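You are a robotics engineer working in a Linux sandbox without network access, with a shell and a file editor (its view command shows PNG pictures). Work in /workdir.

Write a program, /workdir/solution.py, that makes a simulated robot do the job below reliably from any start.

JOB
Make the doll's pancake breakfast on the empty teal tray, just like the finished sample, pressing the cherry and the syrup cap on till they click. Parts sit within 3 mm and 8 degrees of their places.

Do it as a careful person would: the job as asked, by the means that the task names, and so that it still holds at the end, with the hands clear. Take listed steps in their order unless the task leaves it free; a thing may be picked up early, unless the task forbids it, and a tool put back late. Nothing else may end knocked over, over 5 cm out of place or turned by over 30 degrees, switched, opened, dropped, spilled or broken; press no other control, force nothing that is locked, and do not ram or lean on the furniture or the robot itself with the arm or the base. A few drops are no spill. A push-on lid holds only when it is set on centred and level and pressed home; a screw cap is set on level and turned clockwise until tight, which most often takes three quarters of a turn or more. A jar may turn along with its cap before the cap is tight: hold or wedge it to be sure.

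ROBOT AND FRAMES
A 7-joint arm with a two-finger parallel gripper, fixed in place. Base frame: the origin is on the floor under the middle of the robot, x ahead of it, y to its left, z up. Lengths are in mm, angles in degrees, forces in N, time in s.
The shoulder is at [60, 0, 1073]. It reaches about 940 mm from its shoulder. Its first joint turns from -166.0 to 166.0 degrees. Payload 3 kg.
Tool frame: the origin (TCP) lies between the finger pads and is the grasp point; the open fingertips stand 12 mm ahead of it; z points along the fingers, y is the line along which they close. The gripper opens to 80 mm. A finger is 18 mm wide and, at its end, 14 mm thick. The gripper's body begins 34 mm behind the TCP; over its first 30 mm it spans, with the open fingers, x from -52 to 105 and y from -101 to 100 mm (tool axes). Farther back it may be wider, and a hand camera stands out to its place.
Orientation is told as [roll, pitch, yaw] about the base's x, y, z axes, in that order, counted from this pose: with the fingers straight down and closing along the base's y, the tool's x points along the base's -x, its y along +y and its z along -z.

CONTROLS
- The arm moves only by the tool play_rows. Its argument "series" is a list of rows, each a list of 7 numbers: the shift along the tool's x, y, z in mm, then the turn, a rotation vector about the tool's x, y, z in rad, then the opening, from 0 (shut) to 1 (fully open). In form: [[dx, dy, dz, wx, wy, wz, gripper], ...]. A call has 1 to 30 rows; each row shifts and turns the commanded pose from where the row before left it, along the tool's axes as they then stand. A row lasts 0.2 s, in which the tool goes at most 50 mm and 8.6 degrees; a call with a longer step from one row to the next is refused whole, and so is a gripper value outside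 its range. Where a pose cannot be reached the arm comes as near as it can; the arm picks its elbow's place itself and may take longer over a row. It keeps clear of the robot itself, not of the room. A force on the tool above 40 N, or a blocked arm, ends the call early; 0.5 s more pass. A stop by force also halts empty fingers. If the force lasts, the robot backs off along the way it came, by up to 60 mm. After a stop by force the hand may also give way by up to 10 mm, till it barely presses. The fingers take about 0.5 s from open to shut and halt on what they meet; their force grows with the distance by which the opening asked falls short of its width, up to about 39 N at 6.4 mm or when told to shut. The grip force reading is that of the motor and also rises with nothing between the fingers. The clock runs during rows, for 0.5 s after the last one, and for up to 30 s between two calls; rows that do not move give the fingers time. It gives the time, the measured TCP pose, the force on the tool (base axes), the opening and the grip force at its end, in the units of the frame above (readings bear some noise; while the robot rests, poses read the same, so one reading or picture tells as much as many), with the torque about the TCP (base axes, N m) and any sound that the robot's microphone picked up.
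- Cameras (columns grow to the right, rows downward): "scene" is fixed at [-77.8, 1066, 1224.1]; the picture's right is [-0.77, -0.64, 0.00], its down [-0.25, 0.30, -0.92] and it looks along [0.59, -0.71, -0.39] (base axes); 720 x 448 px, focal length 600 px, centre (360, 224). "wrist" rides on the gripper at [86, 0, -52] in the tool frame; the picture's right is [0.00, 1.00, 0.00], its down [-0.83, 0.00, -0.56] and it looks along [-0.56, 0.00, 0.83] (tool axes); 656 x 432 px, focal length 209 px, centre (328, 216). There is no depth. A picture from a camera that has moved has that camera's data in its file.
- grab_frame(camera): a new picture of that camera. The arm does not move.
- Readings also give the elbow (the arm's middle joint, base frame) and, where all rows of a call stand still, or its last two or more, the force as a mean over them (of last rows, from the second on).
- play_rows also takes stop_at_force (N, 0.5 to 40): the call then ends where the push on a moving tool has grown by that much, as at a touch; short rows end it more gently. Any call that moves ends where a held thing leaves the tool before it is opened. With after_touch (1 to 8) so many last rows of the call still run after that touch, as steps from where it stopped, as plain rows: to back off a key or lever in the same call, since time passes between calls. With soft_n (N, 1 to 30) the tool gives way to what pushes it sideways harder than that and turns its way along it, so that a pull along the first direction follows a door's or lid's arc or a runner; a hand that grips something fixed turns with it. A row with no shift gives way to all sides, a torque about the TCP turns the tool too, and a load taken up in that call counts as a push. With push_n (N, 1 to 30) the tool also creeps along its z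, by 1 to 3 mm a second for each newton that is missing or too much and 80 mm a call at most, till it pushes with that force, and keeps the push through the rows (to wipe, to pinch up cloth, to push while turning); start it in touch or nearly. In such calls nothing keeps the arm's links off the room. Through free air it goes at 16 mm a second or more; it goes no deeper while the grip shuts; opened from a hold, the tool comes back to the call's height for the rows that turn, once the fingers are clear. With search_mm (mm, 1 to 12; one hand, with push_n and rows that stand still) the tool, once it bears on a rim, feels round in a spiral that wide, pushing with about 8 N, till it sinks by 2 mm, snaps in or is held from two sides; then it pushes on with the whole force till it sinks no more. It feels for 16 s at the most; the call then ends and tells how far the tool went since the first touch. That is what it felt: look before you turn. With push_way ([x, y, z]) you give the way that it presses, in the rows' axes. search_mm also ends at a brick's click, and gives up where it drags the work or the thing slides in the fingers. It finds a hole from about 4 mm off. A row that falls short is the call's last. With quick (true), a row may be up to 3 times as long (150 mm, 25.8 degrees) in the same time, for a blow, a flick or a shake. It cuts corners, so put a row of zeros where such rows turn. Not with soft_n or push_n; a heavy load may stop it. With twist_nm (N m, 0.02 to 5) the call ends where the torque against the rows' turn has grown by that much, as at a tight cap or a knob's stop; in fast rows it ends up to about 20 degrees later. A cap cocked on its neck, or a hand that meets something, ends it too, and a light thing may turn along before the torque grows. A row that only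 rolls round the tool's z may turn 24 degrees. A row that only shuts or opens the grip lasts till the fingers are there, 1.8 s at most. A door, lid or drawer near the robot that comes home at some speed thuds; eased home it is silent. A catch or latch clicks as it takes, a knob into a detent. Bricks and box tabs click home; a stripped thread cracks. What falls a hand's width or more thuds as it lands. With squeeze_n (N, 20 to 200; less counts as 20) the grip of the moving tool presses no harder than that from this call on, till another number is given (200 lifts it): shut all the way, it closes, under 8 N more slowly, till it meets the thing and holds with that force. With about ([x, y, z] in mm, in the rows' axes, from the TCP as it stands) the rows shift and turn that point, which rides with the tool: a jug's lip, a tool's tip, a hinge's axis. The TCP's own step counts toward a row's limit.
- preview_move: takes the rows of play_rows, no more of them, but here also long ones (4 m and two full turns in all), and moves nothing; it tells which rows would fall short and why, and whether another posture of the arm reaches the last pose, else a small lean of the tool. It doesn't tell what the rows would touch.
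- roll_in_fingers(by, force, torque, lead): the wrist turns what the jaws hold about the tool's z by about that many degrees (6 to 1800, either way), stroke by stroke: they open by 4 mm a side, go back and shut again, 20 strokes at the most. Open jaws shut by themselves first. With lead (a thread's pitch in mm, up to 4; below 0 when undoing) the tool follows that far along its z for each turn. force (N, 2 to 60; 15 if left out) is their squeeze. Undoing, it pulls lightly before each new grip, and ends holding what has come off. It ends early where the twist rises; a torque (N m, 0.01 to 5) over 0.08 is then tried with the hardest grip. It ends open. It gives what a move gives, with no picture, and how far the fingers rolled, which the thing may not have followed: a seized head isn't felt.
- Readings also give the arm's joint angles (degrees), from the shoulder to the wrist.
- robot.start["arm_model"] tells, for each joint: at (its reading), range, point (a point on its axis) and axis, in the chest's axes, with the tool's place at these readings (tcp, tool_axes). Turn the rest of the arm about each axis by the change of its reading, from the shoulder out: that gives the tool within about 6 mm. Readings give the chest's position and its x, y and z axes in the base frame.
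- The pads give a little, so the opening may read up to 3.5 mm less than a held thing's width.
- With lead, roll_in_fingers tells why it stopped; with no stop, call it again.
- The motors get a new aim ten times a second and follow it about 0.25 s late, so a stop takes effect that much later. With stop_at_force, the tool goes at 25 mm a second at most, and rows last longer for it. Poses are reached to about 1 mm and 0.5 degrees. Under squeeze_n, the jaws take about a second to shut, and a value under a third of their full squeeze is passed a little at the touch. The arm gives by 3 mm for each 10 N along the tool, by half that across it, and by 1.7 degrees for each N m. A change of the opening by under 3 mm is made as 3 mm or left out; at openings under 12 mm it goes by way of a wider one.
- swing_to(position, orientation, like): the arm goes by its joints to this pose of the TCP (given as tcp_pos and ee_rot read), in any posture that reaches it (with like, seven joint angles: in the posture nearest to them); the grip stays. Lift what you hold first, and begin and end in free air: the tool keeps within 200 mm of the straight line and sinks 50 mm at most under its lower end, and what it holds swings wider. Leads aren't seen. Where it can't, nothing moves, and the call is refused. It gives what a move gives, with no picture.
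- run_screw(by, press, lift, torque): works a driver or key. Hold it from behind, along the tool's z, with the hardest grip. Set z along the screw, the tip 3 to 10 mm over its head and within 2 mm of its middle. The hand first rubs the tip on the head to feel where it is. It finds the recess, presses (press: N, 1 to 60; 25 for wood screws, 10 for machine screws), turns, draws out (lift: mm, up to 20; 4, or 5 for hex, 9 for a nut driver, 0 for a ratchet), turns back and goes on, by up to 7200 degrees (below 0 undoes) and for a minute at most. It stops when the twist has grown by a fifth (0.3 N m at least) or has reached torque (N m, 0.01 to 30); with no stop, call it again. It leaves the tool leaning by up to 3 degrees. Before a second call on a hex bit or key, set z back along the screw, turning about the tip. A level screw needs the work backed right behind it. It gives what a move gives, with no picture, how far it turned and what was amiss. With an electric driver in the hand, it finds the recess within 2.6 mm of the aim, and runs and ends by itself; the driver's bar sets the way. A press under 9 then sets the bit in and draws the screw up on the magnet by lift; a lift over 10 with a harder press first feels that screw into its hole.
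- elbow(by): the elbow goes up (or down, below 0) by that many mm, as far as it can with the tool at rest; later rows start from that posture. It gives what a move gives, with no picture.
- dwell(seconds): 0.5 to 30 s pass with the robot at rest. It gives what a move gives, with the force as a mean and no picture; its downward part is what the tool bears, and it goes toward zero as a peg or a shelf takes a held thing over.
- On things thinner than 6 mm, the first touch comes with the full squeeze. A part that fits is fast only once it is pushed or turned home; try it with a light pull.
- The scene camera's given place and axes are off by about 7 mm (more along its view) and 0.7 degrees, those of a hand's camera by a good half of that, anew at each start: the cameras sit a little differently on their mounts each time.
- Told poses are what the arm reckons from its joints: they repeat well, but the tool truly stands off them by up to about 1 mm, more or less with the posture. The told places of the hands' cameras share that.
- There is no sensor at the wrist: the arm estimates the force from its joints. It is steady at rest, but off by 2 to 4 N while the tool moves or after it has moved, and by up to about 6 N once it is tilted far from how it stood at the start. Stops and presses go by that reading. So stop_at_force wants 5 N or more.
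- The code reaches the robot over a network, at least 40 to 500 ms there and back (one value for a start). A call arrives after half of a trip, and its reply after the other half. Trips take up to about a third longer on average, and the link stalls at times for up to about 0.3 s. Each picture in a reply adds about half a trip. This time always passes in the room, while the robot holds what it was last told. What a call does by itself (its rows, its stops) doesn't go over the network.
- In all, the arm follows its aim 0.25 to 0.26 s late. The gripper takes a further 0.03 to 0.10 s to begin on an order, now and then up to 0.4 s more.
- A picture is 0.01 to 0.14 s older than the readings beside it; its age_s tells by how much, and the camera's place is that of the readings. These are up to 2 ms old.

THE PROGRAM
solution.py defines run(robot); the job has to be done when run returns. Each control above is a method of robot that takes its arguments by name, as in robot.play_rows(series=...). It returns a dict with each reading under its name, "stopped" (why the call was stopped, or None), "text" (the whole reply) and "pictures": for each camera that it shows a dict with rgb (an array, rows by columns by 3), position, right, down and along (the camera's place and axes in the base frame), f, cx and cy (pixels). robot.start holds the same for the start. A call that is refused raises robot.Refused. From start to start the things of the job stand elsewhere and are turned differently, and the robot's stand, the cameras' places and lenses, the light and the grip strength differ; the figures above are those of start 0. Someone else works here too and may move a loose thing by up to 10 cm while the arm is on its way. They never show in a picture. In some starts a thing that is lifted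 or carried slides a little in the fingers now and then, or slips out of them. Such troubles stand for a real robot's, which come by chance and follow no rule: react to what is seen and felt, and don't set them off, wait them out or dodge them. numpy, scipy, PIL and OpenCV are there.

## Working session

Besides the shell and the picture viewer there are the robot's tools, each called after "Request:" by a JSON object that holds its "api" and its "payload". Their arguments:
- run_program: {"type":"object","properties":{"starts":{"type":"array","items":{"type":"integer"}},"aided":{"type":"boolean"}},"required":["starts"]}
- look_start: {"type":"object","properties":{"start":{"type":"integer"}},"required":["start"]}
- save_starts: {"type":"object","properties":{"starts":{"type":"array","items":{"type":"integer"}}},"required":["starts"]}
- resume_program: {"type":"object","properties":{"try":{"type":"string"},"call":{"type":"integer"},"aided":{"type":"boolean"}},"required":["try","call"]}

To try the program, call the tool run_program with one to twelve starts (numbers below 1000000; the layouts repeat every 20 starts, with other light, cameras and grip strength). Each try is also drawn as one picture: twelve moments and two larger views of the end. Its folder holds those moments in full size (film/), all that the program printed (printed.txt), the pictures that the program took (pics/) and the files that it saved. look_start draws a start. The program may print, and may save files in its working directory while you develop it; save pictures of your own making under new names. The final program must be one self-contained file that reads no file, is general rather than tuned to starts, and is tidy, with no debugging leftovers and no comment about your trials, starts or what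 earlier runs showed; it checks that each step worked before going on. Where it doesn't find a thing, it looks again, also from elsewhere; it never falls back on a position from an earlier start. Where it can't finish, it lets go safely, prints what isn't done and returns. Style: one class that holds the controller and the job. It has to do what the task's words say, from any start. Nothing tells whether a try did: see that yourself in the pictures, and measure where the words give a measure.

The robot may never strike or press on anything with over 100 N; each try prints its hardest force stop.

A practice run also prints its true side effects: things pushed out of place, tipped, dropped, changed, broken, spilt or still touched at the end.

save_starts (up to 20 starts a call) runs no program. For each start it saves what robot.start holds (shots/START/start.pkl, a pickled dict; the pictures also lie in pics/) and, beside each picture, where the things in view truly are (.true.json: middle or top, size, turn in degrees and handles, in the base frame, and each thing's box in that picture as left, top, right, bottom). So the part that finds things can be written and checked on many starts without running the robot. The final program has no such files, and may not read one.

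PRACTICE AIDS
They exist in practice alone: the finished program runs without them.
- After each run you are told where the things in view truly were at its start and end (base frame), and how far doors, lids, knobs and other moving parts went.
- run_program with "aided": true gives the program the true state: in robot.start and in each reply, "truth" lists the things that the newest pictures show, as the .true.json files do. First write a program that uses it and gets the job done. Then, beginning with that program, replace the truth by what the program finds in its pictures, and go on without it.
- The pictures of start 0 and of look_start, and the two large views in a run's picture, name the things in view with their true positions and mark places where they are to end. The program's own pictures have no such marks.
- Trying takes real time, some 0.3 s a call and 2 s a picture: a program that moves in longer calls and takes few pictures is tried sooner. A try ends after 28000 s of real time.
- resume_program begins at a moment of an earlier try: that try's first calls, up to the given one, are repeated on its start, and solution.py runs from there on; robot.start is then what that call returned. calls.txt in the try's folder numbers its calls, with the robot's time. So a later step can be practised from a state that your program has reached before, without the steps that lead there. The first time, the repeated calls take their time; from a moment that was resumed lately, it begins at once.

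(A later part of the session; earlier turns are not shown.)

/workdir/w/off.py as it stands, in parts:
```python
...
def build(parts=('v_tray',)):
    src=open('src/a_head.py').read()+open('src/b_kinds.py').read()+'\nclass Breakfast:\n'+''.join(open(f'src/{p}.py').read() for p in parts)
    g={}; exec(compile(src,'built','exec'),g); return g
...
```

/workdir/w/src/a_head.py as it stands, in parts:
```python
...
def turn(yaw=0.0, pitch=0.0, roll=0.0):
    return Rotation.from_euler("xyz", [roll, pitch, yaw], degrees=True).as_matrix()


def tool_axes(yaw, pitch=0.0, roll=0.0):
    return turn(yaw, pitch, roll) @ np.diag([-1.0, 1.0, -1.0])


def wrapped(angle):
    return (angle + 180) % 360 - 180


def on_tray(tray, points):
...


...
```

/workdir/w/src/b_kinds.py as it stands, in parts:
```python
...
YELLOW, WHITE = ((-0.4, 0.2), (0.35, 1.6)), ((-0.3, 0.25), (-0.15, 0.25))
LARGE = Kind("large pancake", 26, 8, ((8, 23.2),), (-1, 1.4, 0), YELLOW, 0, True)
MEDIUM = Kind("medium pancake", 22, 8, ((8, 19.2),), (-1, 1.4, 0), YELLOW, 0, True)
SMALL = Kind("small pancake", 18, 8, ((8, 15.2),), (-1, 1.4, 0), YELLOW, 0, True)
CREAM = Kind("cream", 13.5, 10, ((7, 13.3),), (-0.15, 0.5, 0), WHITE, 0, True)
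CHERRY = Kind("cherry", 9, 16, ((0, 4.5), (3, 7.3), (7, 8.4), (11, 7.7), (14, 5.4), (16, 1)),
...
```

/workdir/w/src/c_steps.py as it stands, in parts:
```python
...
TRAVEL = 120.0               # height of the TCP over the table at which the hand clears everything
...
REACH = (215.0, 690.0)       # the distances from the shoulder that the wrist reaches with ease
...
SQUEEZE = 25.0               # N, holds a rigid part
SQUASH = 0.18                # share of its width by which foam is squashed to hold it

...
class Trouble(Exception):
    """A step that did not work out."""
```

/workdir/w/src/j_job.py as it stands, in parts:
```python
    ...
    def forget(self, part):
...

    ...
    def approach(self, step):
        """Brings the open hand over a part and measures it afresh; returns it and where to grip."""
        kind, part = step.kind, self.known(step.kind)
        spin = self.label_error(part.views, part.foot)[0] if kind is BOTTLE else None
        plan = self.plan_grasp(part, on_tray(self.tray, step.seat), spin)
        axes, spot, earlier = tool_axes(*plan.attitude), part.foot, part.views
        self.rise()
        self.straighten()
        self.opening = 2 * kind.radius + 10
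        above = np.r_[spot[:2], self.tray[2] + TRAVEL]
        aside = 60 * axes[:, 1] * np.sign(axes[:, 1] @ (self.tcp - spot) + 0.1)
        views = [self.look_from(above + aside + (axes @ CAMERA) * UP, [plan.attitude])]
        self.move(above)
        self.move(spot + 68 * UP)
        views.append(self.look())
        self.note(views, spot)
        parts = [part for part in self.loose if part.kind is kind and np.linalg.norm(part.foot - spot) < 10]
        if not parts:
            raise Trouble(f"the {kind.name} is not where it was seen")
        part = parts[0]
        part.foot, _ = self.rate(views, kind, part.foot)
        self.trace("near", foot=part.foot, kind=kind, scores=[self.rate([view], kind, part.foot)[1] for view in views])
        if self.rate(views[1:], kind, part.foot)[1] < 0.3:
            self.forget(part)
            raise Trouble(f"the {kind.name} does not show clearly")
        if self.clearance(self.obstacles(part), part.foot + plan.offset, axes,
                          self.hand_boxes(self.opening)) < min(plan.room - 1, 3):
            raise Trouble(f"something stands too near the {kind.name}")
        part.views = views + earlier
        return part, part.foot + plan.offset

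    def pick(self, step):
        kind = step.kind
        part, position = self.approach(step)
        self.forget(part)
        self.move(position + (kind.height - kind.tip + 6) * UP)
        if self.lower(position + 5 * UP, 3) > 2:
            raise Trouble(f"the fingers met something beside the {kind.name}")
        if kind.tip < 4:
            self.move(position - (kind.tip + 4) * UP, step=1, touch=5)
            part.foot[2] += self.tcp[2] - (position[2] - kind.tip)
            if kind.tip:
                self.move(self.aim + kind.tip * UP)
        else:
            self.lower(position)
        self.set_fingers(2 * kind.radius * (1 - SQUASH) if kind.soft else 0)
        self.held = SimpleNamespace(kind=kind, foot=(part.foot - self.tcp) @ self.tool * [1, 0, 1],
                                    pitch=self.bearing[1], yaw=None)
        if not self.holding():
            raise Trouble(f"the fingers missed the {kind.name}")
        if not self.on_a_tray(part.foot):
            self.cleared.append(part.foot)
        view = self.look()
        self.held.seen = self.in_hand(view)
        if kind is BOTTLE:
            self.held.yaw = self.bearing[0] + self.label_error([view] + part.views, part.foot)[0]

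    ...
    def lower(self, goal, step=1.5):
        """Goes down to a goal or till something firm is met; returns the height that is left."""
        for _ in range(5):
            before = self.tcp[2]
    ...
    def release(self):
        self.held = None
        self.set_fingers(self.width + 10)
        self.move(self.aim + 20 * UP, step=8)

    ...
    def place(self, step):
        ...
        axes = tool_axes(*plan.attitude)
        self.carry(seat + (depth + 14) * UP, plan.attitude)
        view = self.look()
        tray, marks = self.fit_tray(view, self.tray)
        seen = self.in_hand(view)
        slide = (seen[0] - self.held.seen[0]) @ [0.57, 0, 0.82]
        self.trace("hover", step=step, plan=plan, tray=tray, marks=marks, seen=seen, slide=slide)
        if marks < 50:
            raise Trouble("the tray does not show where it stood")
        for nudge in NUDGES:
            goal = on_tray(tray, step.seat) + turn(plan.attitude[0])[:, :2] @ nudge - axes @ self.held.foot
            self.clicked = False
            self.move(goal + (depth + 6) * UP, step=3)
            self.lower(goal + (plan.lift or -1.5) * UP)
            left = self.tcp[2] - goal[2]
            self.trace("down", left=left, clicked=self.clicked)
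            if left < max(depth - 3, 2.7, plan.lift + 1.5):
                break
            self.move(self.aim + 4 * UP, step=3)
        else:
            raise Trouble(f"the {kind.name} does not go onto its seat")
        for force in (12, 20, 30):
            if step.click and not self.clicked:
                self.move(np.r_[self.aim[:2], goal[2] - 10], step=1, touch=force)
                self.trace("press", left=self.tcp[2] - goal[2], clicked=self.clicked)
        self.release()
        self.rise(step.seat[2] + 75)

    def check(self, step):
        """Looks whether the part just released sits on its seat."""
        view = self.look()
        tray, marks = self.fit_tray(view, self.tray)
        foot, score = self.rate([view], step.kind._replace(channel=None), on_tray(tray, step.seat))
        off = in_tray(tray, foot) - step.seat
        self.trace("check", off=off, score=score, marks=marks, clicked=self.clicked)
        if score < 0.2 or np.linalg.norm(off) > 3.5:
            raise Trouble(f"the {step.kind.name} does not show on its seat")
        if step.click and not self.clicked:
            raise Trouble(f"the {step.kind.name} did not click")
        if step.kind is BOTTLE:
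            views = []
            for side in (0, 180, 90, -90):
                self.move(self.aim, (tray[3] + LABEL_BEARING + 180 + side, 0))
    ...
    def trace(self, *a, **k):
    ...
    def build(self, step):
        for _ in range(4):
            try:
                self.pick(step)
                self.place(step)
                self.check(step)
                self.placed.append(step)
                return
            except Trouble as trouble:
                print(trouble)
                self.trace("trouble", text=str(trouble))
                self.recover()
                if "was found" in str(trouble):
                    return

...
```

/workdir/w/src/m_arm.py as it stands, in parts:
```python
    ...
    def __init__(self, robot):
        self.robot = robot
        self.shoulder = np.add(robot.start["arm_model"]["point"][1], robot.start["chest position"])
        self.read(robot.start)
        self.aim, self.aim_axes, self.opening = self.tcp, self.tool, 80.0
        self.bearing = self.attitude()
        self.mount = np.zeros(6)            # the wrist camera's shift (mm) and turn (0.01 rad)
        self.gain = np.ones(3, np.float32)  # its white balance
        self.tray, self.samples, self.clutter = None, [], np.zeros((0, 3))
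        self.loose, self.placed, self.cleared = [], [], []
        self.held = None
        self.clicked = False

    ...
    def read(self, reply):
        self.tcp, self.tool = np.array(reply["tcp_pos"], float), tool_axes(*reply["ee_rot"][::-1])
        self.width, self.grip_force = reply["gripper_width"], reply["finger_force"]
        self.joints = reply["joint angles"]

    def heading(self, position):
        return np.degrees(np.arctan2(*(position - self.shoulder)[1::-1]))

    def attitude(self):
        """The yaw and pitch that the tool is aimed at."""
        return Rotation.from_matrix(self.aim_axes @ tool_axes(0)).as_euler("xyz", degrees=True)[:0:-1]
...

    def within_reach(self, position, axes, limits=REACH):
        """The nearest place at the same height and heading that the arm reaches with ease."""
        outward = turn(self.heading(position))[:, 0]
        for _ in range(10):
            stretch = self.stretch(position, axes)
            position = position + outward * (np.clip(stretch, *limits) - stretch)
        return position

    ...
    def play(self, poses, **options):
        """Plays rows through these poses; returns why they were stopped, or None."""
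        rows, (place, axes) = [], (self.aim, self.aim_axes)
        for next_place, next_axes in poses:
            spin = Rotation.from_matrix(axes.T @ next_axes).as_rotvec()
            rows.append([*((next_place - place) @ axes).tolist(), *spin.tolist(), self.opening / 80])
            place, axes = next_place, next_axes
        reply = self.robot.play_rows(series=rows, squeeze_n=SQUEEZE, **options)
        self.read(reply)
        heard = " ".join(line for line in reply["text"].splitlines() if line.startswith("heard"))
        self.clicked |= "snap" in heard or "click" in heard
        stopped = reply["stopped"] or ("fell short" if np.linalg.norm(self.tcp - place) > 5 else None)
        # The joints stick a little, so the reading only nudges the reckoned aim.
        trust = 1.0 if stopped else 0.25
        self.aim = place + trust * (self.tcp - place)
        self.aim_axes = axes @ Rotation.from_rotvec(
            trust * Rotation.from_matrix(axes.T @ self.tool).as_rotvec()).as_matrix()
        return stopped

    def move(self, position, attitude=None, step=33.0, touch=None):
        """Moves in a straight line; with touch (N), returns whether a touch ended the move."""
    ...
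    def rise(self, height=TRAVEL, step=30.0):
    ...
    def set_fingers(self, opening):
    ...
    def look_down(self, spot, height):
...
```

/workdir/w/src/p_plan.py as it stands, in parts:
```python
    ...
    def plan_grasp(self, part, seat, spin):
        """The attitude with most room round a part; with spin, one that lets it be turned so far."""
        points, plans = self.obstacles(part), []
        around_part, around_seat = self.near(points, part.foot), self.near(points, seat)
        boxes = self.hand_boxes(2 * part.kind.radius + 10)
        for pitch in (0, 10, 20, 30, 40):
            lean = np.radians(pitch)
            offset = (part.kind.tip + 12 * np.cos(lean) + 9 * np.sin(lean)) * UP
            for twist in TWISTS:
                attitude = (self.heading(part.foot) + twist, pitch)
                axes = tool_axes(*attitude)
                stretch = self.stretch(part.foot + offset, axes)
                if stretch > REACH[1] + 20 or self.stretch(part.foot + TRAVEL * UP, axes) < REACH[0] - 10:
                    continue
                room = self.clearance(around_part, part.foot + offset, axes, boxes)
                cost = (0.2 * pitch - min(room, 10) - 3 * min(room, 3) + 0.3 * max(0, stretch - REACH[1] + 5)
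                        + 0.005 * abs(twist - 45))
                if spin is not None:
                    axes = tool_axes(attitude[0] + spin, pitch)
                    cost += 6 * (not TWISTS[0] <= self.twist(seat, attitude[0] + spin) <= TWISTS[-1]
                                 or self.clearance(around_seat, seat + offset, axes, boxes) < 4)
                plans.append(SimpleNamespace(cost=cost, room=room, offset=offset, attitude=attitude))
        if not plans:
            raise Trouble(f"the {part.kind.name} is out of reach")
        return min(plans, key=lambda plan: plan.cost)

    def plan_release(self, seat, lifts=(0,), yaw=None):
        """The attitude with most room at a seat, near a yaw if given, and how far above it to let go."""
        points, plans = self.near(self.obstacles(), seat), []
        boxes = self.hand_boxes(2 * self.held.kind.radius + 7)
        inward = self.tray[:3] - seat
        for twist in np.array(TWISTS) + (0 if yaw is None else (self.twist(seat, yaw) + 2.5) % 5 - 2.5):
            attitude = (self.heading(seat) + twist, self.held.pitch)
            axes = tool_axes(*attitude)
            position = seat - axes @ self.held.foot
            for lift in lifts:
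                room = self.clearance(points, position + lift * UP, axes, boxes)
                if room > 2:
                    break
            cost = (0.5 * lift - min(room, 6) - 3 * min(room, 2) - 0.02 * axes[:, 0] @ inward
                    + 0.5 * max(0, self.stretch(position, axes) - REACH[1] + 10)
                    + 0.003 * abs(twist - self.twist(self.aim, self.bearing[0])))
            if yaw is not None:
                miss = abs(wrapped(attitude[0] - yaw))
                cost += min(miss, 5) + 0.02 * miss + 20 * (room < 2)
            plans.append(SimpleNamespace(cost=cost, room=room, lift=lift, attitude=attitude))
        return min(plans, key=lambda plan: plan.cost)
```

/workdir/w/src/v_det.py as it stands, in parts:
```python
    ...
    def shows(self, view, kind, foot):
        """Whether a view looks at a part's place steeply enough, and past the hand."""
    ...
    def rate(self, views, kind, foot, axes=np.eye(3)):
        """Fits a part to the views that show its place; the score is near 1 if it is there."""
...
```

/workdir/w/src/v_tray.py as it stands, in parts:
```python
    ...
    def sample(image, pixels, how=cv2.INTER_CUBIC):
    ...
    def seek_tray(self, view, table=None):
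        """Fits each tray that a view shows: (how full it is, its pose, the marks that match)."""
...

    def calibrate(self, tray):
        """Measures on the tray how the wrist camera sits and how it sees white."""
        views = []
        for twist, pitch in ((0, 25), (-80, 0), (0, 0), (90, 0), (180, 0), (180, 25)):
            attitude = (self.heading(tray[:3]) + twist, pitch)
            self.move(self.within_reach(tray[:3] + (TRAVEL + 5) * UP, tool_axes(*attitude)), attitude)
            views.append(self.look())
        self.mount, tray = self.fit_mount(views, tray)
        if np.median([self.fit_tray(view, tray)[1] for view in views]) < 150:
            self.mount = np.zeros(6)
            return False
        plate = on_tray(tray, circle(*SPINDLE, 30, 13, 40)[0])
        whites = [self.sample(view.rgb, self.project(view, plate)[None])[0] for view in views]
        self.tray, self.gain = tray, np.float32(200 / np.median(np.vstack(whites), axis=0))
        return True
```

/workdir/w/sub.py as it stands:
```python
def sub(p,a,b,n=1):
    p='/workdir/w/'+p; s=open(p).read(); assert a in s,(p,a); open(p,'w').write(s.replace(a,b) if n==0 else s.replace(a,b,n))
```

```bash
cd /workdir/w; cat > e1.py <<'E'
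from sub import sub
# foam
for k in ('LARGE','MEDIUM','SMALL'): pass
sub('src/b_kinds.py','YELLOW, 0, True','YELLOW, 0.8, True',0)
sub('src/b_kinds.py','WHITE, 0, True','WHITE, 0.8, True')
sub('src/c_steps.py','SQUASH = 0.18                # share of its width by which foam is squashed to hold it','SQUASH = 6.5                 # how far foam is squashed to hold it')
sub('src/j_job.py','2 * kind.radius * (1 - SQUASH) if','2 * kind.radius - SQUASH if')
sub('src/j_job.py','''            if kind.tip:
                self.move(self.aim + kind.tip * UP)
''','''            self.move(self.aim + kind.tip * UP)
''')
sub('src/j_job.py','''        part, position = self.approach(step)
        self.forget(part)
''','''        part, position = self.approach(step)
''')
sub('src/j_job.py','''            raise Trouble(f"the fingers missed the {kind.name}")
''','''            raise Trouble(f"the fingers missed the {kind.name}")
        self.forget(part)
''')
# sounds
sub('src/m_arm.py','''        self.joints = reply["joint angles"]
''','''        self.joints = reply["joint angles"]
        self.listen(reply)

    def listen(self, reply):
        heard = " ".join(line for line in reply["text"].splitlines() if line.startswith("heard"))
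        self.clicked |= "snap" in heard or "click" in heard
''')
sub('src/m_arm.py','''        heard = " ".join(line for line in reply["text"].splitlines() if line.startswith("heard"))
        self.clicked |= "snap" in heard or "click" in heard
        stopped''','''        stopped''')
sub('src/m_arm.py','''        self.read(robot.start)
''','''        self.clicked = False
        self.read(robot.start)
''')
sub('src/m_arm.py','''        self.held = None
        self.clicked = False
''','''        self.held, self.tried = None, []
''')
sub('src/m_arm.py','''    def within_reach(''','''    def strain(self, position, axes):
        """How far a pose lies beyond what the arm reaches with ease; the wrist bends outward only so far."""
        stretch, lean = self.stretch(position, axes), axes[:, 2] @ turn(self.heading(position))[:, 0]
        distance = np.linalg.norm((position - self.shoulder)[:2])
        return max(0, stretch - REACH[1], REACH[0] - stretch, 290 + 300 * lean - distance)

    def within_reach(''')
sub('src/p_plan.py','''                stretch = self.stretch(part.foot + offset, axes)
                if stretch > REACH[1] + 20 or self.stretch(part.foot + TRAVEL * UP, axes) < REACH[0] - 10:
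                    continue
''','''                strain = max(self.strain(part.foot + lift, axes) for lift in (offset, TRAVEL * UP))
                if strain > 20:
                    continue
''')
sub('src/p_plan.py','''                cost = (0.2 * pitch - min(room, 10) - 3 * min(room, 3) + 0.3 * max(0, stretch - REACH[1] + 5)
                        + 0.005 * abs(twist - 45))
''','''                cost = (0.2 * pitch - min(room, 10) - 3 * min(room, 3) + 0.4 * strain + 0.005 * abs(twist - 45)
                        + 3 * sum(abs(wrapped(attitude[0] - yaw)) < 30 for yaw in self.tried))
''')
sub('src/p_plan.py','''+ 0.5 * max(0, self.stretch(position, axes) - REACH[1] + 10)
''','''+ self.strain(position, axes)
''')
sub('src/j_job.py','''        axes, spot, earlier = tool_axes(*plan.attitude), part.foot, part.views
''','''        axes, spot, earlier = tool_axes(*plan.attitude), part.foot, part.views
''')
sub('src/j_job.py','''        if self.rate(views[1:], kind, part.foot)[1] < 0.3:
''','''        if self.rate([view for view in views if self.shows(view, kind, part.foot)][-1:], kind, part.foot)[1] < 0.3:
''')
sub('src/j_job.py','''        part.views = views + earlier
''','''        part.views = views + earlier
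        self.tried.append(plan.attitude[0])
''')
# click
sub('src/j_job.py','''        for force in (12, 20, 30):
            if step.click and not self.clicked:
                self.move(np.r_[self.aim[:2], goal[2] - 10], step=1, touch=force)
                self.trace("press", left=self.tcp[2] - goal[2], clicked=self.clicked)
        self.release()
        self.rise(step.seat[2] + 75)
''','''        if step.click and not self.clicked:
            self.move(self.aim - 4.5 * UP, step=1, touch=12)
            self.trace("press", left=self.tcp[2] - goal[2], clicked=self.clicked)
        self.release()
        if step.click and not self.clicked:
            self.press(on_tray(tray, step.seat) + kind.height * UP)
        self.rise(step.seat[2] + 75)

    def press(self, top):
        """Presses on a part's top with the shut fingertips till it clicks."""
        self.move(top + 24 * UP, (self.bearing[0], 0), step=10)
        self.set_fingers(0)
        self.lower(top + 13 * UP)
        for force in (12, 20, 28):
            if not self.clicked:
                self.move(self.aim - 4.5 * UP, step=1, touch=force)
                self.trace("top press", left=self.tcp[2] - top[2] - 12, clicked=self.clicked)
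        self.move(top + 24 * UP, step=5)
        self.opening = 40.0
''')
sub('src/j_job.py','''        for _ in range(4):
            try:
                self.pick(step)''','''        self.tried = []
        for _ in range(5):
            try:
                self.pick(step)''')
E
python e1.py; grep -n "clicked" src/*.py | head -30
```

```text
src/j_job.py:188:            self.clicked = False
src/j_job.py:192:            self.trace("down", left=left, clicked=self.clicked)
src/j_job.py:198:        if step.click and not self.clicked:
src/j_job.py:200:            self.trace("press", left=self.tcp[2] - goal[2], clicked=self.clicked)
src/j_job.py:202:        if step.click and not self.clicked:
src/j_job.py:212:            if not self.clicked:
src/j_job.py:214:                self.trace("top press", left=self.tcp[2] - top[2] - 12, clicked=self.clicked)
src/j_job.py:224:        self.trace("check", off=off, score=score, marks=marks, clicked=self.clicked)
src/j_job.py:227:        if step.click and not self.clicked:
src/m_arm.py:6:        self.clicked = False
src/m_arm.py:26:        self.clicked |= "snap" in heard or "click" in heard
```

```bash
cd /workdir/w; cat > e2.py <<'E'
from sub import sub
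sub('src/m_arm.py','''        self.listen(reply)

    def listen(self, reply):
''','')
sub('src/v_tray.py','''    def calibrate(self, tray):''','''    def follow_tray(self):
        """Finds the tray again after it has been moved."""
        self.rise(TRAVEL + 30)
        for aside in ((0, -70), (0, 30), (-90, -40), (90, -40)):
            fits = [(marks, tray) for _, tray, marks in
                    self.seek_tray(self.look_down(on_tray(self.tray, (*aside, 0)), 250), self.tray[2])
                    if marks > 60 and all(np.linalg.norm(tray[:2] - sample[:2]) > 100 for sample in self.samples)]
            if fits:
                self.tray = np.r_[max(fits, key=lambda fit: fit[0])[1][:2], self.tray[2], max(fits, key=lambda fit: fit[0])[1][3]]
                return
        raise Trouble("the tray is lost from sight")

    def calibrate(self, tray):''')
sub('src/j_job.py','''            raise Trouble("the tray does not show where it stood")
''','''            self.follow_tray()
            raise Trouble("the tray had been moved")
''')
E
python e2.py; python mk.py dev; cd ..; python -c "import solution"
```

```text
(no output)
```

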